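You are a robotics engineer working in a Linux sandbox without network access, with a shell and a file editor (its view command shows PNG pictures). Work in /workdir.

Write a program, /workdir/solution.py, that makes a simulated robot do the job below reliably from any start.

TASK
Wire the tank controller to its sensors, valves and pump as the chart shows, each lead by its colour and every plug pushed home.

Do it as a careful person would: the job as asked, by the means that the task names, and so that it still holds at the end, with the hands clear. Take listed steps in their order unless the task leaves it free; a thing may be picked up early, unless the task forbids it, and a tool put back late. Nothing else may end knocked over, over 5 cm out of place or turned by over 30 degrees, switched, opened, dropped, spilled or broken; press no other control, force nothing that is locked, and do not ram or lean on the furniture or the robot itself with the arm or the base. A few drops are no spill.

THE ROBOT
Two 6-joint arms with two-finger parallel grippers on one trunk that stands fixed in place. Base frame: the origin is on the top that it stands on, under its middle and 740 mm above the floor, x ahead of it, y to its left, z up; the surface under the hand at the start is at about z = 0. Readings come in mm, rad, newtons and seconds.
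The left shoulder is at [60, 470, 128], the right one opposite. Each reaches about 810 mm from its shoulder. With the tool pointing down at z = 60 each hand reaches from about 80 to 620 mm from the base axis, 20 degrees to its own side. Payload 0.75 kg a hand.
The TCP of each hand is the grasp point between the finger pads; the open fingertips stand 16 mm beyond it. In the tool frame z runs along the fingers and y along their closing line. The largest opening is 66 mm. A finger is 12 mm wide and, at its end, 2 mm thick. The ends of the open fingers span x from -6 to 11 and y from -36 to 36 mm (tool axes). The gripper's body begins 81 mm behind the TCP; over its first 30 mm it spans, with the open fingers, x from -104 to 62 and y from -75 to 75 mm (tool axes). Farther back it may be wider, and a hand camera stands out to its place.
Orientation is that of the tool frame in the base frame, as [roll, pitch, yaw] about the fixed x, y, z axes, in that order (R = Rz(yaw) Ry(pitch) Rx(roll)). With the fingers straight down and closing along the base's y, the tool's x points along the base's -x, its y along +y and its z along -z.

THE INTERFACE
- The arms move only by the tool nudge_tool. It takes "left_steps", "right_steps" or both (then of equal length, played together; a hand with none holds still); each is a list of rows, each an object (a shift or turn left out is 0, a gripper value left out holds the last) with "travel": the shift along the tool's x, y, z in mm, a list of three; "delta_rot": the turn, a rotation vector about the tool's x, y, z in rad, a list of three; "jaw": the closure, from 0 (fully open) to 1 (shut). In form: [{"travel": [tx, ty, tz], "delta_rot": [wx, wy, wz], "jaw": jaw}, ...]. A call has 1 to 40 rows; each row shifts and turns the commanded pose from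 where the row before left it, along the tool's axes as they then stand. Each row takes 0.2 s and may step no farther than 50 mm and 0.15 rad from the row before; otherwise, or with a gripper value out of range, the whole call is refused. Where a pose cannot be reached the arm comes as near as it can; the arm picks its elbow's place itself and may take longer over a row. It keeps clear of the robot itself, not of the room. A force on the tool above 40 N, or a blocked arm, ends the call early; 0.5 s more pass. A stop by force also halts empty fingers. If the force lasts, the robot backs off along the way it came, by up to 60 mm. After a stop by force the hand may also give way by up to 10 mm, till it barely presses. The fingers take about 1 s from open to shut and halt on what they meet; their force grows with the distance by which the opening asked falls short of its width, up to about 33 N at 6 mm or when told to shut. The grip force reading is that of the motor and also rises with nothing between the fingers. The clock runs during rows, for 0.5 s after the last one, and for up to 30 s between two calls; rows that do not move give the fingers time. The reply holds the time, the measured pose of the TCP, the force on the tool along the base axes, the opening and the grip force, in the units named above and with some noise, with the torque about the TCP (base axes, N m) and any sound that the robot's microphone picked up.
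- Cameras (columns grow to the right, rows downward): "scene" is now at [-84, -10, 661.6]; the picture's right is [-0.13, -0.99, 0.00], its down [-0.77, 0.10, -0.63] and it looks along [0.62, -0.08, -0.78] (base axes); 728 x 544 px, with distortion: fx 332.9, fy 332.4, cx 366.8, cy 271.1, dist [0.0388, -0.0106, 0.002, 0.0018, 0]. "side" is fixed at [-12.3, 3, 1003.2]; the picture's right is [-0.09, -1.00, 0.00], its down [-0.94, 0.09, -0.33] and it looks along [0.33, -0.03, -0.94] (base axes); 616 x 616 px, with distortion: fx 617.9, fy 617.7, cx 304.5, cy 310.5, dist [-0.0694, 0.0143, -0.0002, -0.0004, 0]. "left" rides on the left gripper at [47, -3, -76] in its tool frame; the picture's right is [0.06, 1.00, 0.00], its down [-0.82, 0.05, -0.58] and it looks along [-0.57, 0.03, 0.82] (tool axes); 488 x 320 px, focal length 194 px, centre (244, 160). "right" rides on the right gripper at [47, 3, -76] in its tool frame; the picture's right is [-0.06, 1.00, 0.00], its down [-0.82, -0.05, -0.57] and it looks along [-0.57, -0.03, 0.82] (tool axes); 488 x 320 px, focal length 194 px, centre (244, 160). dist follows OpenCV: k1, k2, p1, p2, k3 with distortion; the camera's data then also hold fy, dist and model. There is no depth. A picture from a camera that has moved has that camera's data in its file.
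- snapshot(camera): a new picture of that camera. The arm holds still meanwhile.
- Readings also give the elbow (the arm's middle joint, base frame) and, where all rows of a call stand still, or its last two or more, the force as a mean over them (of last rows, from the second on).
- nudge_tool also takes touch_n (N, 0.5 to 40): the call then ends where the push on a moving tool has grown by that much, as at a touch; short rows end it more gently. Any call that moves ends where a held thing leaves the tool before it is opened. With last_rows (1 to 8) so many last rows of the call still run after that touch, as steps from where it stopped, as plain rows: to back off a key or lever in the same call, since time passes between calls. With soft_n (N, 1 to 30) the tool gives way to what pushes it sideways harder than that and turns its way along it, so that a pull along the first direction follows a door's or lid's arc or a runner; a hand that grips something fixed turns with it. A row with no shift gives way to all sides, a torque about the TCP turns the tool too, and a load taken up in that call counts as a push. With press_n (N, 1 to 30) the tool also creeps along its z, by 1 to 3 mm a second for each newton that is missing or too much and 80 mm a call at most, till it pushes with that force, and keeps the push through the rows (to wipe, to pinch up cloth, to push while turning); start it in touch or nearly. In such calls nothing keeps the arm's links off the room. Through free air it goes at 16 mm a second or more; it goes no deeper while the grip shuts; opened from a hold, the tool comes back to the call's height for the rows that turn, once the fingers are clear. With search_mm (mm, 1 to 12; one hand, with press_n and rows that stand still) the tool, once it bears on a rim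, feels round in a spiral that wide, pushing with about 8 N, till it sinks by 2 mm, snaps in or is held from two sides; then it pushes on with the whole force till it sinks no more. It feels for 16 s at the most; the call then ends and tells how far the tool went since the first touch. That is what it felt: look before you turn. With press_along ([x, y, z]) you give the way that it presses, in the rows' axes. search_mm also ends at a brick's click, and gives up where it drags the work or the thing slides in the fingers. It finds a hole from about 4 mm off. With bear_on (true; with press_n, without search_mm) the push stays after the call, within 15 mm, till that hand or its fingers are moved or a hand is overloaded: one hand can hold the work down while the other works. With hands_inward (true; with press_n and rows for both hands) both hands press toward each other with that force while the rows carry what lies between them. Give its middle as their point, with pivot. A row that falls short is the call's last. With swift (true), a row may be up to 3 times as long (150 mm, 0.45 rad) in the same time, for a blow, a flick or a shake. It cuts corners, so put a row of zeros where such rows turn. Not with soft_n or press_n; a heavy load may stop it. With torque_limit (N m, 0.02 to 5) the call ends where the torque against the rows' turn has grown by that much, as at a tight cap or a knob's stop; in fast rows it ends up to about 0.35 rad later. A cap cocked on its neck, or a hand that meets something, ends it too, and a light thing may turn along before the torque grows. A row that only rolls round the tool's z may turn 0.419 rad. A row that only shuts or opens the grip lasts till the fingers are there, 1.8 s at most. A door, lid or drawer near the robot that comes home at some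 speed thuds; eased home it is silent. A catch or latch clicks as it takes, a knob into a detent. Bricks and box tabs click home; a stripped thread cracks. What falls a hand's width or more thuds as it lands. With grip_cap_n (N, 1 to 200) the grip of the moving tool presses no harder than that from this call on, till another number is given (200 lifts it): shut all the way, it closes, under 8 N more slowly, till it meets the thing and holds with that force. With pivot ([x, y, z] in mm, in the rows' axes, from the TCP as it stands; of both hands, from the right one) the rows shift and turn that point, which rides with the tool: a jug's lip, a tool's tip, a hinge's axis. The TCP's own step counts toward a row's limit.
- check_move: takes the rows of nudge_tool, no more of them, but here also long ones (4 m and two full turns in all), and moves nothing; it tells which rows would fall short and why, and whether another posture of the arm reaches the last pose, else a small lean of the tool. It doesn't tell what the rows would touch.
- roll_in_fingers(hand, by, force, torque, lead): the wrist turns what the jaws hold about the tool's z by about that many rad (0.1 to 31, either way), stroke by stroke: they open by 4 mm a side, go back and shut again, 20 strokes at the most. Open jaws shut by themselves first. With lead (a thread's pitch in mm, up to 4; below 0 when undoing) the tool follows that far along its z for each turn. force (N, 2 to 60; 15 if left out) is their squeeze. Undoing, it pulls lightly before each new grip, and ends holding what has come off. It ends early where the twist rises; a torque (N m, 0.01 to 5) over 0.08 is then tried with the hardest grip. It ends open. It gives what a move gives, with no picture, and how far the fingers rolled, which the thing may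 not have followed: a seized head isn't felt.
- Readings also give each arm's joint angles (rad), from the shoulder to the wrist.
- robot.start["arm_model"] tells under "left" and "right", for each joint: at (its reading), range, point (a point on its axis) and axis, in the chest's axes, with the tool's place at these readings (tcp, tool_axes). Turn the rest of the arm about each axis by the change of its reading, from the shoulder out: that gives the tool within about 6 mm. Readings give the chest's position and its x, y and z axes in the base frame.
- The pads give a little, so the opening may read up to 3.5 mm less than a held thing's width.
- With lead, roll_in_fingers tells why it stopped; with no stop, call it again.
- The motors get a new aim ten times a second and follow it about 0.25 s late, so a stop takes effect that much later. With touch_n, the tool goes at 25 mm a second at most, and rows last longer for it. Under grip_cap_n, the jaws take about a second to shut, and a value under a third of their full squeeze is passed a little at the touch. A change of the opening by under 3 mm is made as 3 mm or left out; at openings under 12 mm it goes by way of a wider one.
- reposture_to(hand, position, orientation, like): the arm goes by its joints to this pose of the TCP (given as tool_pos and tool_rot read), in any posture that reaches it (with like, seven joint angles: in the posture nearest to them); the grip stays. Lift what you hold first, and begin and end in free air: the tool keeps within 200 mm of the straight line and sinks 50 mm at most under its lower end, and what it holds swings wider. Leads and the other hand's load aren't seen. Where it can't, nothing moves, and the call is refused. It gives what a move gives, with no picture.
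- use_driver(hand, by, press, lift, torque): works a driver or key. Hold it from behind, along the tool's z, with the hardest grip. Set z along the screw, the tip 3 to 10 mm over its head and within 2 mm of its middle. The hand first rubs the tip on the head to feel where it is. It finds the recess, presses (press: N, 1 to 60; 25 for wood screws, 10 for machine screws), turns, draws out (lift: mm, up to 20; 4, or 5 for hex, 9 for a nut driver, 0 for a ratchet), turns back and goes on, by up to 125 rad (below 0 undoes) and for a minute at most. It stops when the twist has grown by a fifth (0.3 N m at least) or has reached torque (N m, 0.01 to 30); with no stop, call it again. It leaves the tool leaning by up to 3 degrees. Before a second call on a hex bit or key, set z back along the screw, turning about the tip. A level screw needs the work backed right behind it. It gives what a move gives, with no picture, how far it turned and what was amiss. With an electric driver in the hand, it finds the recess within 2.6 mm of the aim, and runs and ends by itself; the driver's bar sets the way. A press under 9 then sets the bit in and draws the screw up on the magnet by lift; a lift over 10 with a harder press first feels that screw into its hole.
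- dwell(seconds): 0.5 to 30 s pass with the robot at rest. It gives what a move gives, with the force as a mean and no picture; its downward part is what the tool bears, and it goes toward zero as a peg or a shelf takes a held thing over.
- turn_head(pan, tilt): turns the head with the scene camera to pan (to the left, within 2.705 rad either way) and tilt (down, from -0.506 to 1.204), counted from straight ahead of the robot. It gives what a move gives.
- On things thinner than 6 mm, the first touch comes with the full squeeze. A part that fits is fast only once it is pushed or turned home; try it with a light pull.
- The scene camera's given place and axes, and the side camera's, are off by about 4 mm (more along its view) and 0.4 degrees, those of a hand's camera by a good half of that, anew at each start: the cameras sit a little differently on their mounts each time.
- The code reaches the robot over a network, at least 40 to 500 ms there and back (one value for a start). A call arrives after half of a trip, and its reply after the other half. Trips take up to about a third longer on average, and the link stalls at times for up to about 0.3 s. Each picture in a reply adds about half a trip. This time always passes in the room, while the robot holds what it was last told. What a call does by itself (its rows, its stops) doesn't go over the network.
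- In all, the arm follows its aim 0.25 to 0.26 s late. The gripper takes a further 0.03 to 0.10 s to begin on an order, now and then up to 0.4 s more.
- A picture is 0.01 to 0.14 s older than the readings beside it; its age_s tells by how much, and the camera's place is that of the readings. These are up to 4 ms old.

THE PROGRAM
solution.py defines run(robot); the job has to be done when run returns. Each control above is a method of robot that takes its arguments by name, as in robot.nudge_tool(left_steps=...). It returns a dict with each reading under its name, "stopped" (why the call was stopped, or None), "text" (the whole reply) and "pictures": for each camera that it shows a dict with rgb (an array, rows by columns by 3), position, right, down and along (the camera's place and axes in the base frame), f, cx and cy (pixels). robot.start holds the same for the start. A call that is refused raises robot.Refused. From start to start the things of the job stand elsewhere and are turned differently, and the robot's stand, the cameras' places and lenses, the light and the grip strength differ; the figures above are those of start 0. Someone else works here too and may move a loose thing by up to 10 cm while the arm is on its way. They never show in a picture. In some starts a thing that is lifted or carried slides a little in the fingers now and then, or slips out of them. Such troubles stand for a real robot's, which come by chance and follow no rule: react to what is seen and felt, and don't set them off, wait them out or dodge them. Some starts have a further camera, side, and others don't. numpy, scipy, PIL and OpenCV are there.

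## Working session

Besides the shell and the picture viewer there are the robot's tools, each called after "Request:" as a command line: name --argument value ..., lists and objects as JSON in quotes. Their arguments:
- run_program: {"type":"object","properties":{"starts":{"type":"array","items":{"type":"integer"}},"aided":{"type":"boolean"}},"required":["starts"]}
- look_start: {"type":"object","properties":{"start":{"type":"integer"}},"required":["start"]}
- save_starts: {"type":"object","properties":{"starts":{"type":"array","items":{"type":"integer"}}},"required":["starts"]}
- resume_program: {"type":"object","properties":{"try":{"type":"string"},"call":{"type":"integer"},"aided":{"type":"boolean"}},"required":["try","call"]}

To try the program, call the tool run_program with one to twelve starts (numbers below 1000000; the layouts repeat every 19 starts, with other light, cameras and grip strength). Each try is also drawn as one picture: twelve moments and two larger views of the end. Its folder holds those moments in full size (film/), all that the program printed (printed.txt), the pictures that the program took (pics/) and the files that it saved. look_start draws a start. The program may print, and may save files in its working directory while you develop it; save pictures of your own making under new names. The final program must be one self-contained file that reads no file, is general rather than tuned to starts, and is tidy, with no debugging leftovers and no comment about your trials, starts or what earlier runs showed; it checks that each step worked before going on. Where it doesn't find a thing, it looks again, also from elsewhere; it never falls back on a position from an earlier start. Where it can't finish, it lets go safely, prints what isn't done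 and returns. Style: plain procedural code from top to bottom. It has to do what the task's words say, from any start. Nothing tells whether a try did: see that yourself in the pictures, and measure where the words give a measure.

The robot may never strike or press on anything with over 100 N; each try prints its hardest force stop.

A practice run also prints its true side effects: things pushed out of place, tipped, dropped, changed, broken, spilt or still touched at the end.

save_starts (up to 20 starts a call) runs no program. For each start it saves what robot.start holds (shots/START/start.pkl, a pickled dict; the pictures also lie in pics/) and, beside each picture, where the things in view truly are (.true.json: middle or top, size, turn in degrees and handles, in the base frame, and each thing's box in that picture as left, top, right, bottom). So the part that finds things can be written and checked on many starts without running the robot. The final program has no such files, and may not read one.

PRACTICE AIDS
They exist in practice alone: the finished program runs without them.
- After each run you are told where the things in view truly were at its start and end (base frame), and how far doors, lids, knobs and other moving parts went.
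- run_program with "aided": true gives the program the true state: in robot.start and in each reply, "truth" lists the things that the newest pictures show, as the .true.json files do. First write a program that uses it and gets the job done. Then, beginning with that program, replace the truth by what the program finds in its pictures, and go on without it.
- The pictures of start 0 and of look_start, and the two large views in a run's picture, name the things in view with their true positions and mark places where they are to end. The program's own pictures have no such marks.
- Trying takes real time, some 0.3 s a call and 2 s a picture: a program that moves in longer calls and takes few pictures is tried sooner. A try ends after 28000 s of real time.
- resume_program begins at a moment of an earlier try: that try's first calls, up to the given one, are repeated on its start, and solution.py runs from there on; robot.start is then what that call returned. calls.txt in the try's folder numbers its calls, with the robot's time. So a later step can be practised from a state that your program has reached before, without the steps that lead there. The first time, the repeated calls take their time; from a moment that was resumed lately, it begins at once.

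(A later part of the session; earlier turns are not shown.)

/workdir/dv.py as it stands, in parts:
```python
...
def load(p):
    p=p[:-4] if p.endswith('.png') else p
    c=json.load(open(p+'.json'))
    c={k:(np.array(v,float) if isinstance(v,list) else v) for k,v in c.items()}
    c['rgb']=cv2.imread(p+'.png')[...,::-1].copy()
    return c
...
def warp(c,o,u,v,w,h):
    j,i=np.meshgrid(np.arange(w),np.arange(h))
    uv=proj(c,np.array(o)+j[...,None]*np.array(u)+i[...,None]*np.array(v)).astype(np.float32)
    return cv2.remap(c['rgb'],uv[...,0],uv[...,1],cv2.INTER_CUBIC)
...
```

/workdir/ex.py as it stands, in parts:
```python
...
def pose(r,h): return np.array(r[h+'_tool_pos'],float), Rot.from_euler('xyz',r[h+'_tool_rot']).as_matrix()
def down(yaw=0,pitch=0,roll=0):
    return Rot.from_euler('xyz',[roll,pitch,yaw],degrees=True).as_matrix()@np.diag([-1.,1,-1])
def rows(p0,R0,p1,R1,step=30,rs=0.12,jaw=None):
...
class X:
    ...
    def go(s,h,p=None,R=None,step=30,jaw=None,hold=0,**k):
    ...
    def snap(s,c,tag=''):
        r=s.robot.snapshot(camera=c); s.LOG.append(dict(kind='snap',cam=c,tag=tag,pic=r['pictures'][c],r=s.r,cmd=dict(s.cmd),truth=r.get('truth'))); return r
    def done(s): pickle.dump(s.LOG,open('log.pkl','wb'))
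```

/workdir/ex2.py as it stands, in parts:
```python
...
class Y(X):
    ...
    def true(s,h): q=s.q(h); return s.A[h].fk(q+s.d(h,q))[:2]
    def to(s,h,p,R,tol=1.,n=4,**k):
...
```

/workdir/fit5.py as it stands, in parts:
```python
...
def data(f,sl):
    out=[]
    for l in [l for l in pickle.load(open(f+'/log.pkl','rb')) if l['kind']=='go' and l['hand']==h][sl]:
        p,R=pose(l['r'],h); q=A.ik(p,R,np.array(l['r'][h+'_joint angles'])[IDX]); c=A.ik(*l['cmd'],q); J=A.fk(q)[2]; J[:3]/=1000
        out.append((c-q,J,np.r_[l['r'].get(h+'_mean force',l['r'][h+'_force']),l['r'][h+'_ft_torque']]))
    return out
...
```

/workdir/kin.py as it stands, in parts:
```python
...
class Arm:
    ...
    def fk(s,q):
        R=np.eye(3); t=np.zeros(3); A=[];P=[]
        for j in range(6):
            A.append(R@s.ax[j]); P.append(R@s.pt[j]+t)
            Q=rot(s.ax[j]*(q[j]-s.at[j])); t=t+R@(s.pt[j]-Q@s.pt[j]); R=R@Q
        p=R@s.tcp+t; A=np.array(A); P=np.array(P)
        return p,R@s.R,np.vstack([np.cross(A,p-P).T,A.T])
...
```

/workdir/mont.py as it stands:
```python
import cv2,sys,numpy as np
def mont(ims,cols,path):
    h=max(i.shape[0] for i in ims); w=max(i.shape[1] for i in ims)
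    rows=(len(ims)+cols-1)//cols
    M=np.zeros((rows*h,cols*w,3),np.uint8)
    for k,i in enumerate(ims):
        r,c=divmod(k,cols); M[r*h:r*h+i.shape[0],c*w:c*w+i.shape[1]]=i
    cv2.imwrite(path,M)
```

```bash
cd /workdir; cat > sv.py <<'E'
import pickle,glob,numpy as np
from kin import *
from scipy.optimize import least_squares
np.set_printoptions(precision=1,suppress=True,linewidth=200)
for si,s in enumerate([3,11,12,13,16]):
    D=pickle.load(open(f'runs/011_start{s}/log.pkl','rb')); L=D['log']
    for h,mk in(('left','o'),('right','x')):
        A=Arm(D['start']['arm_model'][h],np.array([0,0,128.]))
        M=[m for m in L if m['kind']=='move' and m['hand']==h and abs(m['c']-m['q']).max()<.05]
        dq=np.array([m['q']-m['q0'] for m in M]); e=np.array([m['c']-m['q'] for m in M])*1e3
        Jz=[];T=[];p0=np.array(D['start'][h+'_tool_pos'])
        for m in M:
            p,R,J=A.fk(m['q']); Jz.append(J[2]+np.cross(J[3:].T,-R[:,2]*150)[:,2])
            G=np.eye(6); d=p-p0; G[:3,3:]=-np.array([[0,-d[2],d[1]],[d[2],0,-d[0]],[-d[1],d[0],0]]); T.append(np.linalg.solve(J,G))
        Jz=np.array(Jz); T=np.array(T); k=abs(dq)>.003
        def f(v): return (e+1e3*T@v[:6]-np.sign(dq)*v[6:12]-Jz/100*v[12:18])
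        r=least_squares(lambda v:np.r_[f(v)[k],v[12:18]/20],np.zeros(18),loss='soft_l1',x_scale=[1,1,1,.001,.001,.001]+[1]*12); v=r.x
        print(s,h[0],v[:3],v[3:6]*1e3,'fr',v[6:12],'sag',v[13:17],'res',np.array([f(v)[k[:,j],j].std() for j in range(6)]))
        if s==11 and h=='left':
            for a,b,c in zip(dq*1e3,e+1e3*T@v[:6],Jz): print('     ',a.round(),b,c[1:5].round())
E
python sv.py
```

```text
3 l [-0.3  2.  10.1] [-20.7 -10.    1.4] fr [ 2.2 11.3  6.4  3.4  4.2  3.4] sag [ 4.5  2.  26.8 -0.1] res [2.9 4.3 4.  3.  3.1 4. ]
3 r [-0.3  0.1  5.2] [ 11.  -14.9   0.2] fr [3.3 9.5 6.4 1.2 4.2 4.7] sag [ 3.8  2.1 49.  31.8] res [3.1 3.1 3.3 3.9 3.  5.2]
11 l [-0.6  0.2  6.7] [-14.8 -10.   -0.4] fr [3.1 9.8 9.  2.9 4.3 3.2] sag [3.3 2.3 5.8 7.1] res [2.3 4.  4.8 2.2 4.7 3.4]
      [-917. -746.  670.   13.   61. -912.] [ -0.7 -19.6  13.7   1.4  -5.8   0.7] [-203. -294.    1.    0.]
      [1234.   18.  471. -656. -654. 1477.] [ 3.2 -5.3  2.1 -3.9 -0.8 -0.3] [-212. -298.  -26.   -4.]
      [  219.   968. -1152.    17.   282.    54.] [  1.8   1.5 -28.3   2.4  11.4   0.2] [-495. -303.  -28.   -2.]
      [-295. -223.  454.  268. -582. -794.] [ -3.2 -28.2   4.8   3.7 -11.4 -11. ] [-441. -304.  -12.  -18.]
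      [ 129.  457. -776. -161.  804.  970.] [  3.7  -8.2 -11.2  -6.6   2.1   5. ] [-540. -297.  -25.    3.]
      [-122. -198.  437.  342. -359. -500.] [ -3.  -31.3  -1.8   9.1  -1.8  -7.3] [-495. -293.   -8.   -2.]
      [ -52. -395.  629. -113. -745.    9.] [ -1.8 -24.9   2.2  -5.4  -5.9   3.5] [-390. -291.   -6.  -25.]
      [-80. -41.  71. -82. 370.  16.] [  2.5 -25.5   3.6  -2.7  10.6   7.7] [-355. -269.  -12.   -6.]
      [-218. -260.  304.   32. -108. -208.] [ -1.3 -18.   -1.5   1.8   5.   -4. ] [-273. -265.  -10.   -9.]
      [-323. -192.  167.  125.  -50. -399.] [ -7.1 -12.8   3.8   2.6  -9.7  -7.8] [-221. -272.   -6.  -14.]
      [ -112.   188.  -378.   543.   283. -1627.] [ -4.6  -0.7 -18.4   4.2   5.4   0.2] [-298. -292.   12.   -9.]
      [ 506.  401. -504. -623.  484. 3144.] [  0.2  -3.  -15.   -1.2   4.3   0.6] [-407. -283.  -14.    9.]
      [ 228. -374.  366.   50. -274. -964.] [  5.1 -17.1  -0.8   1.4  -4.1   0.4] [-311. -297.  -11.   -5.]
      [ 14.  14.  12. -44.  31.  13.] [ 5.   1.6  0.6 -7.1  1.5  5.7] [-311. -292.  -13.   -2.]
      [ 1.  9.  6. -3.  3.  6.] [-2.9 -0.  -0.7 -1.1 -0.7  6.6] [-312. -290.  -13.   -1.]
      [-0.  1.  1.  0. -0.  1.] [-5.8 -1.8 -3.4  1.  -0.3  4.2] [-312. -290.  -13.   -1.]
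      [-34.   0.   1.  -6.  44.  42.] [ -3.2 -12.4  -3.7  -2.9   7.4   2.2] [-310. -288.  -14.    1.]
      [-31. -16.  -0.  -7.   4.   0.] [ -4.8 -18.7  -5.3  -0.3   5.7   4.3] [-307. -290.  -14.    1.]
      [ 2. -4.  0.  7.  4.  9.] [  1.4 -19.2  -6.9   0.8   3.8  -2.2] [-306. -290.  -14.    1.]
      [-18. -66.  -0.   5. -40. -29.] [ -1.1 -19.3   0.4  -0.1  -5.3  -0.8] [-295. -300.  -14.   -5.]
      [ -1. -12.   0.   0.  -1.  -6.] [ -1.  -19.1  -1.1   0.8  -3.7  -1. ] [-293. -301.  -14.   -5.]
      [-0. -2.  0.  1. -1. -1.] [  1.6 -14.   -0.   -3.4  -0.1  -2. ] [-293. -301.  -14.   -5.]
      [ 35. -38.  31.  -2. -42.  -8.] [  2.4 -18.8   5.4  -3.3  -7.8  -5.5] [-284. -304.  -13.   -8.]
      [  2.  -3.   0. -12.  -0. -12.] [  0.6 -12.8  -6.7  -4.8  -5.1   0.7] [-283. -304.  -14.   -8.]
      [ 1.  0. -2. -2.  1.  1.] [  0.9  -9.8 -11.   -2.3  -1.1  -1.8] [-283. -304.  -14.   -8.]
      [-27.  14.   3.  32. -15. -58.] [-5.3  6.3 -3.7  1.9 -0.1 -3.3] [-287. -303.  -13.   -8.]
      [ -1.   4.   1.   1.  -8. -10.] [ -5.9  -3.1   4.4   2.8 -11.4  -7.4] [-288. -303.  -12.   -8.]
      [-1044.  -261.  -121.   288.   569. -1126.] [ -6.7  -7.6 -15.4   4.4   2.2  -3.8] [-200. -294.    1.    1.]
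11 r [-0.9 -0.5  6.4] [  7.8 -16.3   0.3] fr [ 3.2 10.   8.3  2.1  3.5  4.1] sag [ 4.5  1.6 30.3  8.4] res [3.9 3.3 3.2 2.9 3.3 4.7]
12 l [0.3 0.4 7.5] [-14.2 -14.1   0. ] fr [ 2.5 10.9  8.4  2.2  2.7  3.7] sag [ 4.   2.8 30.  18.1] res [2.8 4.  2.4 3.8 3.1 4.7]
12 r [-0.7 -0.8  7.2] [15.8 -8.6  0.2] fr [ 2.3 10.5  5.4  1.1  2.7  2.9] sag [ 4.   1.4 21.2 16.2] res [2.  3.  3.4 3.  3.3 3.5]
13 l [-0.7  1.3  8.9] [-16.2 -20.9  -1.6] fr [3.5 9.6 8.8 2.6 3.1 5.6] sag [ 4.9  3.8 62.6 24.6] res [2.2 4.3 4.4 4.  4.1 5.5]
13 r [-0.7 -0.   6.4] [ 15.6 -14.1   1.2] fr [ 1.4 10.9  8.8  2.6  2.2  4.9] sag [ 3.4  1.8 28.5 39.5] res [4.1 5.1 5.4 2.8 5.1 6.2]
16 l [-0.2  0.1  7.1] [ -7.1 -18.5   0. ] fr [ 3.  10.8  7.9  2.5  3.7  2.5] sag [ 3.6  2.9 25.1 11. ] res [2.  3.2 2.3 3.4 3.2 5. ]
16 r [-1.8 -2.   6.7] [14.8 -9.5 -0.3] fr [ 2.2 10.1  8.9  2.4  5.5  3. ] sag [ 3.5  0.2 13.2 27.6] res [2.9 4.8 3.7 3.4 4.  4.3]
```

```bash
cd /workdir; cat > solution.py <<'E'
import sys; sys.path.insert(0,'/workdir')
from ex import *; from kin import *
def run(robot):
    S=robot.start; h='left'; A=Arm(S['arm_model'][h],np.array([0,0,128.])); out=open('out.txt','w')
    np.set_printoptions(precision=1,suppress=True,linewidth=200,sign=' ',floatmode='fixed')
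    p=np.array([330,80,110.]); R=down(0,-15)
    r=robot.reposture_to(hand=h,position=list(p),orientation=list(Rot.from_matrix(R).as_euler('xyz')))
    Q=lambda:A.ik(*pose(r,h),np.array(r[h+'_joint angles'])[IDX])
    q0=A.ik(p,R,Q()); cmd=(p,R); print(r['time_s'],(Q()-q0)*1e3,file=out)
    u=np.array([1,2,1.5,1,1,1])*1.5e-3
    for k in list(range(1,9))+list(range(7,-9,-1))+[-8,-8,-8]+list(range(-7,9))+[-20,20,-20,20,0]:
        c=q0+u*k; n=A.fk(c)[:2]
        r=robot.nudge_tool(left_steps=rows(*cmd,*n)); cmd=n
        print('%3d'%k,'q',(Q()-q0)*1e3,'e',(c-Q())*1e3,'raw',(c-np.array(r[h+'_joint angles'])[IDX])*1e3,file=out)
E
```

```text
(no output)
```

Request:
run_program --starts '[11]' --aided true

```text
start 11: the program ran to its end; ended at 42 s after 49 calls; force stops 0; side effects: none; picture: runs/012_start11/film.png
truly, at the start (base frame, mm): blue lead middle [151.0, -14.0, 3.0]; blue plug middle [135.0, 233.0, 7.0], turned 177.0 degrees; blue plug middle [167.0, -260.0, 7.0], turned 177.0 degrees; yellow lead middle [211.0, -148.0, 3.0]; yellow plug middle [211.0, 99.0, 7.0], turned 174.0 degrees; yellow plug middle [212.0, -395.0, 7.0], turned 174.0 degrees; green lead middle [255.0, 97.0, 3.0]; green plug middle [257.0, 344.0, 7.0], turned 165.0 degrees; green plug middle [250.0, -150.0, 7.0], turned 158.0 degrees; red lead middle [309.0, -92.0, 3.0]; red plug middle [350.0, 144.0, 7.0], turned 174.0 degrees; red plug middle [293.0, -325.0, 7.0], turned -167.0 degrees; white lead middle [336.0, 3.0, 28.0]; white plug middle [469.0, 63.0, 85.0], turned 59.0 degrees; white plug middle [327.0, -214.0, 7.0], turned 3.0 degrees; wiring chart middle [584.0, -30.0, 187.0], turned -90.0 degrees
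truly, at the end (base frame, mm): blue lead middle [151.0, -14.0, 3.0]; blue plug middle [135.0, 233.0, 7.0], turned 177.0 degrees; blue plug middle [167.0, -260.0, 7.0], turned 177.0 degrees; yellow lead middle [211.0, -148.0, 3.0]; yellow plug middle [211.0, 99.0, 7.0], turned 174.0 degrees; yellow plug middle [212.0, -395.0, 7.0], turned 174.0 degrees; green lead middle [255.0, 97.0, 3.0]; green plug middle [257.0, 344.0, 7.0], turned 165.0 degrees; green plug middle [250.0, -150.0, 7.0], turned 158.0 degrees; red lead middle [309.0, -92.0, 3.0]; red plug middle [350.0, 144.0, 7.0], turned 174.0 degrees; red plug middle [293.0, -325.0, 7.0], turned -167.0 degrees; white lead middle [336.0, 3.0, 28.0]; white plug middle [469.0, 63.0, 85.0], turned 59.0 degrees; white plug middle [327.0, -214.0, 7.0], turned 3.0 degrees; wiring chart middle [584.0, -30.0, 187.0], turned -90.0 degrees
```

```bash
cd /workdir; cat runs/012_start11/out.txt
```

```text
1.4 [-2.0  4.6 -0.6  6.7  3.0 -2.2]
  1 q [-1.8  7.4  3.0  4.9 -0.9 -1.8] e [ 3.3 -4.4 -0.7 -3.4  2.4  3.3] raw [ 3.9 -4.2 -0.1 -3.4  1.3  1.6]
  2 q [-1.6 10.7  7.4  3.9 -0.8  0.3] e [ 4.6 -4.7 -2.9 -0.9  3.8  2.7] raw [ 4.4 -4.2 -1.9 -1.9  2.8  3.1]
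  3 q [  2.7  12.8   9.8   3.3   0.0   4.7] e [ 1.8 -3.8 -3.1  1.2  4.5 -0.2] raw [ 1.9 -5.2 -2.6  0.6  4.3  1.6]
  4 q [ 3.9 18.1 11.5  3.4 -1.1  5.4] e [ 2.1 -6.1 -2.5  2.6  7.1  0.6] raw [ 1.4 -7.2 -0.4  2.1  5.8  1.1]
  5 q [  6.2  19.0  14.0   4.7   2.2   7.8] e [ 1.3 -4.0 -2.8  2.8  5.3 -0.3] raw [ 1.9 -4.2 -2.1  3.6  5.3 -1.4]
  6 q [  8.5  21.1  19.8   4.2   4.1  11.8] e [ 0.5 -3.1 -6.3  4.8  4.9 -2.8] raw [-0.6 -3.2 -6.9  5.1  4.8 -2.9]
  7 q [  9.9  28.0  20.5  11.7   9.1  11.4] e [ 0.6 -7.0 -4.8 -1.2  1.4 -0.9] raw [ 0.9 -6.2 -4.6 -1.4  1.3 -1.4]
  8 q [  9.9  28.1  22.9  13.6   9.8  11.1] e [ 2.1 -4.1 -4.9 -1.6  2.2  0.9] raw [ 2.4 -3.2 -5.4 -1.9  2.8  2.1]
  7 q [ 10.5  28.6  22.8  12.7  11.3  12.1] e [-0.0 -7.6 -7.1 -2.2 -0.8 -1.6] raw [ 0.9 -6.2 -7.6 -3.4 -0.7  0.6]
  6 q [  9.5  27.5  23.6  12.4  12.1  10.2] e [ -0.5  -9.5 -10.1  -3.4  -3.1  -1.2] raw [-0.6 -9.2 -9.9 -2.9 -4.2 -0.9]
  5 q [  8.8  28.2  23.2  10.3   8.6  10.6] e [ -1.3 -13.2 -12.0  -2.8  -1.1  -3.1] raw [ -2.1 -14.2 -11.1  -3.4  -3.7  -4.4]
  4 q [  9.3  28.4  19.6   9.0  10.5  11.9] e [ -3.3 -16.4 -10.6  -3.0  -4.5  -5.9] raw [ -3.6 -17.2  -9.4  -4.9  -5.2  -3.9]
  3 q [ 5.8 28.0 15.2 10.9 11.0 -0.1] e [ -1.3 -19.0  -8.4  -6.4  -6.5   4.6] raw [ -1.1 -20.2  -6.6  -6.4  -8.7   2.6]
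  2 q [  5.6  28.9  13.6   3.4   0.3   0.9] e [ -2.6 -22.9  -9.1  -0.4   2.7   2.1] raw [ -1.6 -23.2  -8.9  -1.9   2.8   3.1]
  1 q [  4.1  28.7  13.0   4.5   3.9   0.7] e [ -2.6 -25.7 -10.8  -3.0  -2.4   0.8] raw [ -3.1 -24.2 -11.1  -2.4  -0.7   1.6]
  0 q [ 3.9 29.0 12.2 -1.1  3.5  1.0] e [ -3.9 -29.0 -12.2   1.1  -3.5  -1.0] raw [ -4.6 -27.2 -13.4   0.1  -2.2   0.1]
 -1 q [ 2.1 26.2 13.6  0.6 -3.2  0.2] e [ -3.6 -29.2 -15.9  -2.1   1.7  -1.7] raw [ -4.1 -29.2 -15.6  -1.4   1.3  -1.4]
 -2 q [ 0.5 23.3 13.0  0.2 -5.5  0.1] e [ -3.5 -29.3 -17.5  -3.2   2.5  -3.1] raw [ -3.6 -28.2 -17.9  -2.9   1.8  -2.9]
 -3 q [-2.4 21.3 12.7 -1.0 -5.1 -0.9] e [ -2.1 -30.3 -19.4  -3.5   0.6  -3.6] raw [ -2.1 -30.2 -20.1  -4.4   0.3  -2.4]
 -4 q [-6.0 21.5  4.0  0.1 -4.7 -7.6] e [  0.0 -33.5 -13.0  -6.1  -1.3   1.6] raw [  0.4 -33.2 -13.4  -5.9  -1.2   1.1]
 -5 q [ -7.2  16.8   3.4   1.1  -5.1 -10.3] e [ -0.3 -31.8 -14.6  -8.6  -2.4   2.8] raw [ -1.1 -32.2 -13.6  -7.4  -2.7   1.6]
 -6 q [-6.8 14.7  0.4 -7.1 -6.8 -6.6] e [ -2.2 -32.7 -13.9  -1.9  -2.2  -2.4] raw [ -2.6 -32.2 -14.9  -1.9  -1.2  -1.9]
 -7 q [-7.7 11.0 -0.9 -7.7 -9.1 -7.4] e [ -2.8 -32.0 -14.8  -2.8  -1.4  -3.1] raw [ -2.1 -31.2 -15.1  -3.4  -2.7  -1.4]
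 -8 q [-8.7  7.4 -4.3 -8.5 -8.8 -9.7] e [ -3.3 -31.4 -13.7  -3.5  -3.2  -2.3] raw [ -2.6 -31.2 -13.4  -4.9  -4.2  -0.9]
 -8 q [ -9.3   6.2  -3.9  -7.3 -10.2 -10.9] e [ -2.7 -30.2 -14.1  -4.7  -1.8  -1.1] raw [ -2.6 -31.2 -12.4  -4.9  -4.2  -0.9]
 -8 q [ -9.2   5.6  -3.6  -7.3  -9.9 -10.9] e [ -2.8 -29.6 -14.4  -4.7  -2.1  -1.1] raw [ -2.6 -31.2 -12.4  -4.9  -4.2  -0.9]
 -8 q [ -9.6   4.9  -3.5  -6.7 -10.3 -11.7] e [ -2.4 -28.9 -14.5  -5.3  -1.7  -0.3] raw [ -2.6 -31.2 -12.4  -4.9  -4.2  -0.9]
 -7 q [ -9.6   6.6  -8.0  -6.3 -10.2 -10.5] e [ -0.9 -27.6  -7.7  -4.2  -0.3   0.0] raw [ -1.1 -28.2 -10.1  -3.4   1.3   0.6]
 -6 q [ -8.8   6.0  -7.1  -8.4 -11.2  -8.9] e [ -0.2 -24.0  -6.4  -0.6   2.2  -0.1] raw [  0.4 -23.2  -7.9  -1.9   2.8   2.1]
 -5 q [-9.0  4.8 -4.8 -7.1 -7.9 -7.4] e [  1.5 -19.8  -6.5  -0.4   0.4  -0.1] raw [  1.9 -20.2  -5.6  -0.4  -0.7   1.6]
 -4 q [-8.6  4.1 -3.3 -7.0 -8.9 -8.7] e [  2.6 -16.1  -5.7   1.0   2.9   2.7] raw [  2.4 -17.2  -3.4   1.1   0.8   3.1]
 -3 q [-7.7  5.1  0.7 -5.4 -8.5 -5.5] e [  3.2 -14.1  -7.4   0.9   4.0   1.0] raw [  3.9 -14.2  -8.1   2.6   5.3   0.6]
 -2 q [-7.2  5.3  0.8 -0.0  1.9 -5.0] e [  4.2 -11.3  -5.3  -3.0  -4.9   2.0] raw [  3.4 -11.2  -5.9  -0.9  -3.2   2.1]
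 -1 q [-6.0  5.7 -0.1  0.1  2.2 -6.2] e [ 4.5 -8.7 -2.2 -1.6 -3.7  4.7] raw [ 4.9 -8.2 -3.6  0.6 -1.7  3.6]
  0 q [-4.0  4.9  3.0  0.9  0.4 -1.8] e [ 4.0 -4.9 -3.0 -0.9 -0.4  1.8] raw [ 4.4 -5.2 -2.4 -1.9 -0.2  4.1]
  1 q [-3.6  8.9  4.1  3.3  3.9 -3.5] e [ 5.1 -5.9 -1.8 -1.8 -2.4  5.0] raw [ 3.9 -5.2 -2.1 -0.4 -0.7  5.6]
  2 q [-1.3  8.9  5.9  2.3  3.9  0.7] e [ 4.3 -2.9 -1.4  0.7 -0.9  2.3] raw [ 4.4 -2.2 -1.9  1.1 -1.2  1.1]
  3 q [  0.0  12.4   8.0   3.4   2.5   1.6] e [ 4.5 -3.4 -1.3  1.1  2.0  2.9] raw [ 3.9 -5.2  0.4  2.6  0.3  1.6]
  4 q [  3.2  15.3  12.9   1.7   4.2   7.0] e [ 2.8 -3.3 -3.9  4.3  1.8 -1.0] raw [ 3.4 -3.2 -4.4  4.1  1.8 -0.9]
  5 q [  4.7  20.3  13.5   2.8   5.2   9.2] e [ 2.8 -5.3 -2.3  4.7  2.3 -1.7] raw [ 2.9 -6.2 -4.1  5.6  3.3 -2.4]
  6 q [  5.6  25.3  16.6  10.6   9.6  11.5] e [ 3.4 -7.3 -3.1 -1.6 -0.6 -2.5] raw [ 3.4 -8.2 -2.9 -1.9 -0.2 -0.9]
  7 q [  5.4  25.1  20.5  11.4   8.1   9.6] e [ 5.1 -4.1 -4.7 -0.9  2.4  0.9] raw [ 4.9 -5.2 -4.6 -0.4  3.3  0.6]
  8 q [  6.8  28.1  21.0  11.8   7.8   8.5] e [ 5.2 -4.1 -3.0  0.2  4.2  3.5] raw [ 4.4 -3.2 -2.4  0.1  4.8  3.1]
-20 q [-31.1 -34.4 -23.8 -23.5 -27.0 -32.0] e [  1.1 -25.6 -21.2  -6.5  -3.0   2.0] raw [  0.4 -26.2 -20.4  -5.9  -4.2   1.1]
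 20 q [ 33.1  64.6  45.3  29.6  28.9  31.6] e [-3.1 -4.6 -0.3  0.4  1.1 -1.6] raw [-2.6 -4.2 -1.4  0.1  1.8 -0.9]
-20 q [-27.0 -28.2 -32.1 -26.3 -22.3 -26.7] e [ -3.0 -31.8 -12.9  -3.7  -7.7  -3.3] raw [ -2.6 -32.2 -13.4  -3.9  -8.2  -5.9]
 20 q [ 29.2  65.7  49.4  24.4  20.1  31.3] e [ 0.8 -5.7 -4.4  5.6  9.9 -1.3] raw [ 1.4 -6.2 -5.4  5.1 11.8 -0.9]
  0 q [ 0.3 27.9 23.2  4.0 -1.2  5.1] e [ -0.3 -27.9 -23.2  -4.0   1.2  -5.1] raw [ -0.6 -27.2 -22.4  -3.9   0.8  -2.9]
```

```bash
cd /workdir; cat > solution.py <<'E'
import sys; sys.path.insert(0,'/workdir')
from ex2 import *
K=np.array([75,250,250,70,135,9.])
def run(robot):
    out=open('out.txt','w'); sys.stdout=open('junk.txt','w')
    x=Y(robot); h='left'; A=x.A[h]
    L=pickle.load(open('/workdir/runs/005_start0/log.pkl','rb')); x.cmd=L[-1]['cmd']; x.r=L[-1]['r']
    def rep(t):
        r=x.snap(h,t); p,R=x.true(h); print(t,[(t['centre'],t['tilt']) for t in r['truth'] if t['name']=='yellow plug'][0], (p-[395.5,71.3,50.6]).round(1),x.r[h+'_force'],file=out,flush=True)
    def push(F):
        q=x.q(h); c=A.ik(*x.cmd[h],q); J=A.fk(q)[2][:3]/1000
        x.go(h,*A.fk(c+J.T@[F,0,0]/K)[:2],step=6,hold=1)
    for dy,dz in [(1.5,0),(-1.5,0),(0,1.5),(0,-1.5),(2.5,0),(-2.5,0),(0,2.5),(0,-2.5),(3.5,0),(-3.5,0),(0,3.5),(0,-3.5)]:
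        print('---',dy,dz,file=out)
        x.to(h,[378,71.3+dy,50.6+dz],down(0,-15),n=2)
        x.to(h,[384,71.3+dy,50.6+dz],down(0,-15),n=5,tol=.8); rep('pre')
        x.to(h,[389,71.3+dy,50.6+dz],down(0,-15),n=1)
        c0=x.cmd[h]
        push(4); p=x.true(h)[0]; print('   4N',(p-[395.5,71.3,50.6]).round(1),file=out)
        push(8); rep('12N')
        x.go(h,*c0,step=10)
    x.done()
E
```

```text
(no output)
```

Request:
resume_program --try "005_start0" --call 36 --aided true

```text
start 0: the program ran to its end; ended at 219 s after 152 calls; force stops 0; side effects: tc yellow lead a is still touched; picture: runs/013_start0/film.png
truly, at the start (base frame, mm): blue lead middle [187.0, -55.0, 3.0]; blue plug middle [149.0, 188.0, 7.0], turned -178.0 degrees; blue plug middle [226.0, -299.0, 7.0], turned -177.0 degrees; yellow lead middle [309.0, -96.0, 4.0]; yellow plug middle [255.0, 143.0, 7.0], turned -173.0 degrees; yellow plug middle [375.0, -331.0, 7.0], turned -173.0 degrees; green lead middle [283.0, 17.0, 4.0]; green plug middle [278.0, 261.0, 7.0], turned -176.0 degrees; green plug middle [296.0, -226.0, 7.0], turned -174.0 degrees; red lead middle [335.0, -108.0, 3.0]; red plug middle [348.0, 136.0, 7.0], turned 170.0 degrees; red plug middle [333.0, -349.0, 7.0], turned -171.0 degrees; white lead middle [372.0, 38.0, 3.0]; white plug middle [377.0, 284.0, 7.0], turned 169.0 degrees; white plug middle [393.0, -206.0, 7.0], turned -176.0 degrees; wiring chart middle [634.0, -30.0, 187.0], turned -90.0 degrees
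truly, at the end (base frame, mm): blue lead middle [187.0, -55.0, 3.0]; blue plug middle [149.0, 188.0, 7.0], turned -178.0 degrees; blue plug middle [226.0, -299.0, 7.0], turned -177.0 degrees; yellow lead middle [322.0, -102.0, 10.0]; yellow plug middle [400.0, 71.0, 40.0], turned 72.0 degrees; yellow plug middle [373.0, -334.0, 8.0], turned -163.0 degrees; green lead middle [294.0, 19.0, 4.0]; green plug middle [279.0, 263.0, 8.0], turned -171.0 degrees; green plug middle [296.0, -226.0, 7.0], turned -173.0 degrees; red lead middle [334.0, -108.0, 3.0]; red plug middle [348.0, 136.0, 7.0], turned -180.0 degrees; red plug middle [332.0, -350.0, 8.0], turned -166.0 degrees; white lead middle [372.0, 38.0, 3.0]; white plug middle [377.0, 284.0, 7.0], turned 169.0 degrees; white plug middle [393.0, -206.0, 7.0], turned -176.0 degrees; wiring chart middle [634.0, -30.0, 187.0], turned -90.0 degrees
```

```bash
cd /workdir; cat runs/013_start0/out.txt; grep -c snap runs/013_start0/junk.txt; python -c "
import pickle
S=pickle.load(open('shots/0/start.pkl','rb')); c=S['pictures']['left']; print(repr(c['right']),c['position'],c['down'])"
```

```text
--- 1.5 0
pre ([396.0, 73.0, 42.0], 91) [-10.    0.9   1.8] [-1.2, 1.3, -0.1]
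   4N [-9.4 -2.9  4.9]
12N ([396.0, 69.0, 45.0], 91) [-9.3 -2.9  4.9] [-19.4, 8.7, -1.0]
--- -1.5 0
pre ([393.0, 72.0, 41.0], 91) [-13.   -0.3   0.3] [-3.9, 4.5, -0.6]
   4N [-9.6 -6.9  5.6]
12N ([396.0, 64.0, 46.0], 92) [-9.3 -7.4  5.2] [-16.6, 2.0, 3.0]
--- 0 1.5
pre ([394.0, 71.0, 42.0], 92) [-12.1  -1.    1.9] [2.2, -3.9, -0.9]
   4N [-9.2 -3.2  6.2]
12N ([396.0, 69.0, 46.0], 92) [-9.1 -3.4  6.2] [-20.1, 6.4, 0.1]
--- 0 -1.5
pre ([394.0, 72.0, 39.0], 92) [-11.7  -0.3  -1.1] [-3.4, 5.2, -0.2]
   4N [-9.2 -5.3  3.7]
12N ([396.0, 67.0, 44.0], 92) [-9.1 -5.5  3.6] [-16.8, 1.4, 1.8]
--- 2.5 0
pre ([394.0, 76.0, 41.0], 92) [-11.7   3.4   0.5] [0.3, 0.8, 0.5]
   4N [-9.1 -3.7  4.9]
12N ([396.0, 68.0, 45.0], 92) [-9.1 -3.8  4.9] [-18.7, 7.5, 0.8]
--- -2.5 0
pre ([394.0, 70.0, 41.0], 92) [-11.2  -2.3   0.7] [-0.8, 1.4, 1.3]
   4N [-9.1 -6.9  5.1]
12N ([396.0, 65.0, 45.0], 92) [-9.  -7.   5.1] [-19.8, 6.3, 0.4]
--- 0 2.5
pre ([395.0, 72.0, 43.0], 92) [-10.9  -0.2   2.1] [-3.3, 3.6, -1.7]
   4N [-9.2 -5.2  7.2]
12N ([396.0, 67.0, 48.0], 92) [-9.1 -5.   7.3] [-17.5, 4.1, -0.3]
--- 0 -2.5
pre ([395.0, 72.0, 39.0], 92) [-10.3  -0.7  -1.6] [1.2, -0.7, 2.1]
   4N [-7.3 -0.7 -1.3]
12N ([400.0, 71.0, 39.0], 92) [-5.3 -0.4 -1.1] [-13.4, 3.9, -2.5]
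--- 3.5 0
pre ([394.0, 76.0, 38.0], 90) [-11.2   3.8  -1.3] [3.8, -6.4, -0.4]
   4N [-9.1 -0.1  4.2]
12N ([396.0, 72.0, 44.0], 90) [-8.9 -0.1  4.2] [-15.7, 2.9, 1.9]
--- -3.5 0
pre ([395.0, 69.0, 41.0], 90) [-10.7  -3.3   0.8] [-0.3, 1.8, 0.6]
   4N [-9.2 -6.7  4.6]
12N ([396.0, 65.0, 45.0], 90) [-9.1 -6.7  4.6] [-17.1, 3.2, -0.1]
--- 0 3.5
pre ([394.0, 73.0, 44.0], 90) [-11.1   0.2   3.8] [-0.2, 1.3, 1.1]
   4N [-9.1 -3.5  9. ]
12N ([396.0, 69.0, 49.0], 90) [-9.  -3.5  9. ] [-20.5, 8.9, -0.6]
--- 0 -3.5
pre ([396.0, 70.0, 40.0], 91) [-9.8 -1.4 -0.7] [-0.3, -0.1, -0.3]
   4N [-6.7 -1.  -0.1]
12N ([400.0, 71.0, 40.0], 90) [-5.  -0.5  0.2] [-13.8, 4.5, -2.6]
0
array([-0.0531,  0.9985,  0.0134]) [296.5  78.3 317.3] [0.8232 0.0361 0.5666]
```

```bash
cd /workdir; cat > solution.py <<'E'
import sys; sys.path.insert(0,'/workdir')
from ex import *; from kin import *
def run(robot):
    h='left'; L=[]
    robot.reposture_to(hand='right',position=[260,-470,280],orientation=[np.pi,0,np.pi])
    robot.turn_head(pan=0,tilt=.9)
    p=np.array([140,-20,390.]); v=np.array([-84,0,660])-p; v/=np.linalg.norm(v); z=np.array([0,-1.,0]); v-=z*(v@z)
    for k,xx in enumerate([-v,np.cross(v,z)]):
        R=np.c_[xx,np.cross(z,xx),z]
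        try: r=robot.reposture_to(hand=h,position=list(p),orientation=list(Rot.from_matrix(R).as_euler('xyz')))
        except robot.Refused as e: print(e); continue
        for jaw in(0,.8):
            r=robot.nudge_tool(left_steps=[{'jaw':jaw},{},{}])
            L.append((pose(r,h),r['left_grip_width'],robot.snapshot(camera='scene')['pictures']['scene'],robot.snapshot(camera=h)['pictures'][h]))
    pickle.dump(L,open('log.pkl','wb'))
E
```

```text
(no output)
```

Request:
run_program --starts '[13]' --aided true

```text
start 13: the program ran to its end; ended at 19 s after 16 calls; force stops 0; side effects: none; picture: runs/014_start13/film.png
truly, at the start (base frame, mm): blue lead middle [226.0, 139.0, 3.0]; blue plug middle [227.0, 385.0, 7.0], turned 172.0 degrees; blue plug middle [220.0, -106.0, 7.0], turned -176.0 degrees; yellow lead middle [233.0, -62.0, 4.0]; yellow plug middle [192.0, 182.0, 7.0], turned -10.0 degrees; yellow plug middle [270.0, -306.0, 7.0], turned -179.0 degrees; green lead middle [288.0, 45.0, 4.0]; green plug middle [278.0, 291.0, 7.0], turned 1.0 degrees; green plug middle [292.0, -202.0, 7.0], turned -178.0 degrees; red lead middle [277.0, 48.0, 4.0]; red plug middle [330.0, 286.0, 7.0], turned 173.0 degrees; red plug middle [217.0, -190.0, 7.0], turned -146.0 degrees; white lead middle [382.0, 116.0, 3.0]; white plug middle [385.0, 363.0, 7.0], turned 174.0 degrees; white plug middle [378.0, -131.0, 7.0], turned 171.0 degrees; wiring chart middle [635.0, 20.0, 187.0], turned -90.0 degrees
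truly, at the end (base frame, mm): blue lead middle [226.0, 139.0, 3.0]; blue plug middle [227.0, 385.0, 7.0], turned 172.0 degrees; blue plug middle [220.0, -106.0, 7.0], turned -176.0 degrees; yellow lead middle [233.0, -62.0, 4.0]; yellow plug middle [192.0, 182.0, 7.0], turned -10.0 degrees; yellow plug middle [270.0, -306.0, 7.0], turned -179.0 degrees; green lead middle [288.0, 45.0, 4.0]; green plug middle [278.0, 291.0, 7.0], turned 1.0 degrees; green plug middle [292.0, -202.0, 7.0], turned -178.0 degrees; red lead middle [277.0, 48.0, 4.0]; red plug middle [330.0, 286.0, 7.0], turned 173.0 degrees; red plug middle [217.0, -190.0, 7.0], turned -146.0 degrees; white lead middle [382.0, 116.0, 3.0]; white plug middle [385.0, 363.0, 7.0], turned 174.0 degrees; white plug middle [378.0, -131.0, 7.0], turned 171.0 degrees; rail stops carton middle [590.0, -636.0, 23.0], turned -87.0 degrees
```

```bash
cd /workdir; python -c "
from dv import *
L=pickle.load(open('runs/014_start13/log.pkl','rb')); ims=[]
for i,((p,R),w,c,hc) in enumerate(L):
    u=R[:,1] if i<2 else R[:,0]
    im=warp(c,p-120*u-170*R[:,2],u/3,R[:,2]/3,720,640); im=(255*(im/255.)**.6).astype(np.uint8)[...,::-1].copy()
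    for a in range(-120,121,20): cv2.line(im,(360+3*a,0),(360+3*a,640),(0,0,255) if a==0 else (0,200,200),1)
    for a in range(-160,41,20): cv2.line(im,(0,510+3*a),(720,510+3*a),(0,0,255) if a==0 else (0,200,200),1)
    ims.append(im); print(w)
mont(ims,2,'v/a.png')
"
```

```text
66.0
13.3
65.6
12.8
```

View /workdir/v/a.png

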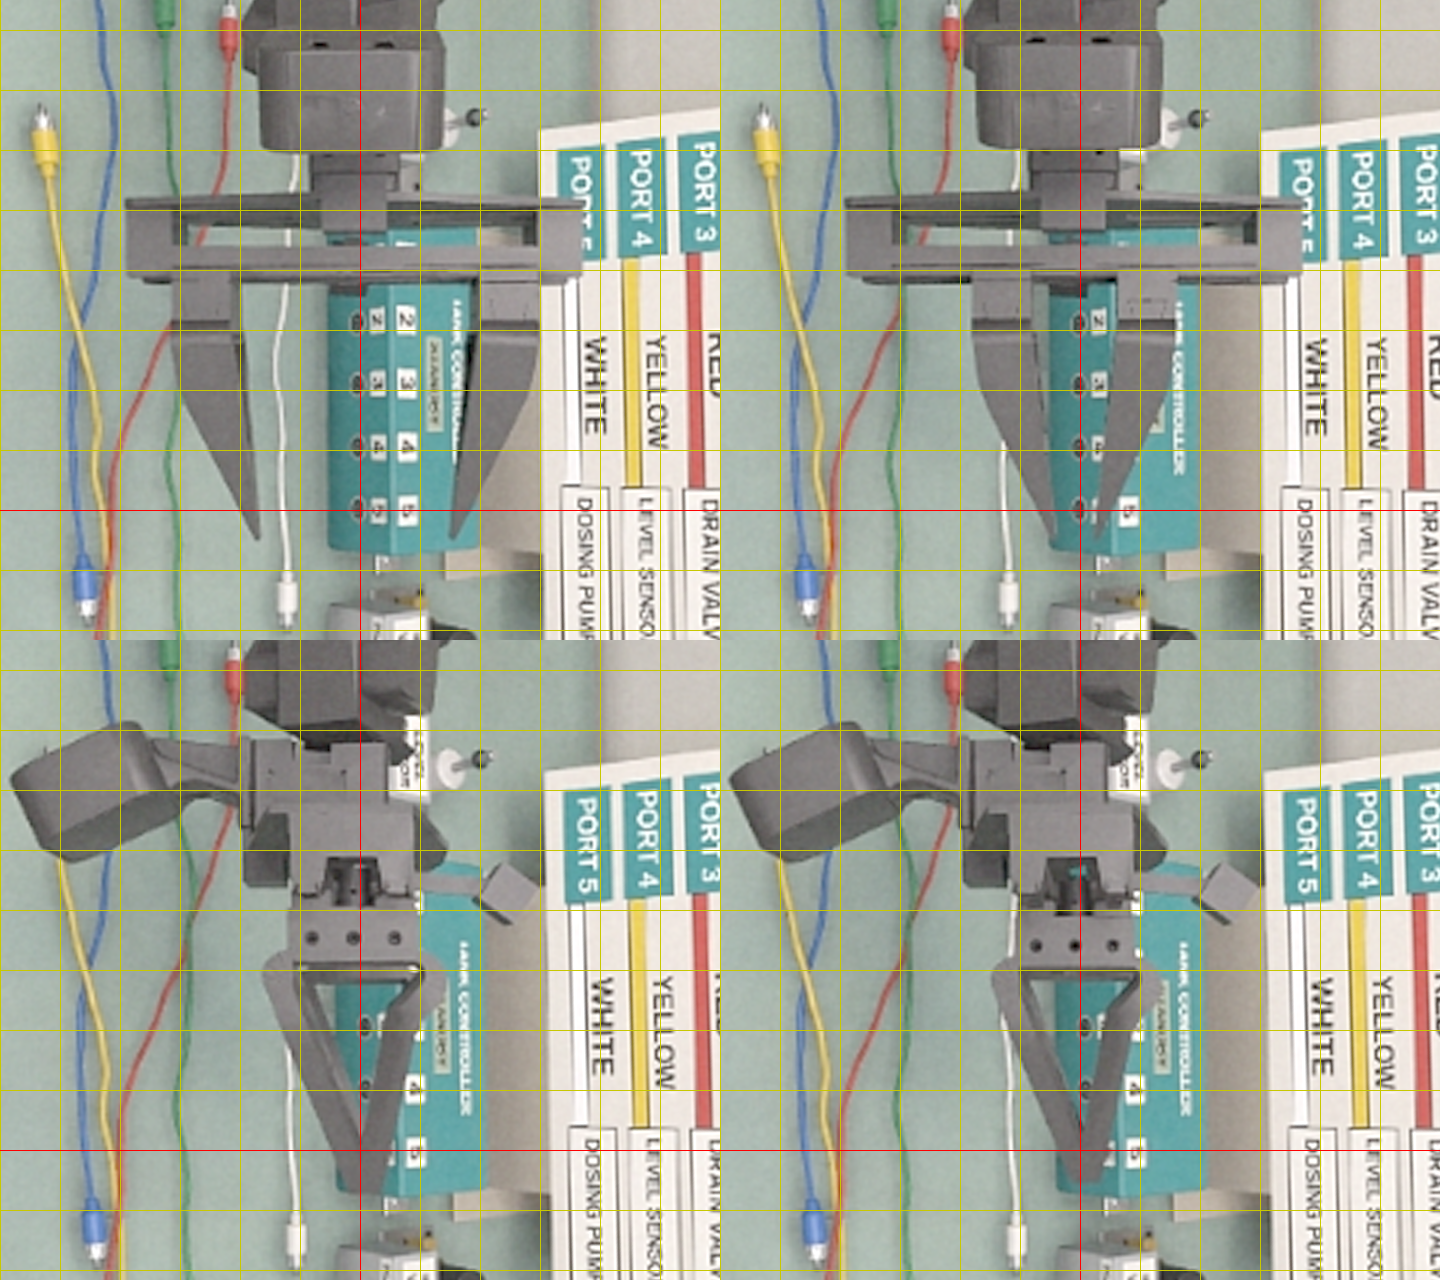

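```bash
cd /workdir; python -c "
from dv import *
D=pickle.load(open('runs/011_start12/log.pkl','rb')); L=[l for l in D['log'] if l['kind']=='snap' and l['cam']!='scene']
ims=[L[i]['pic']['rgb'][::-1,::-1,::-1] for i in (0,1,2,3,6,7,9,10,11,17,18,19,20,21,22,23)]
mont(ims,4,'v/a.png')
"
```

```text
(no output)
```

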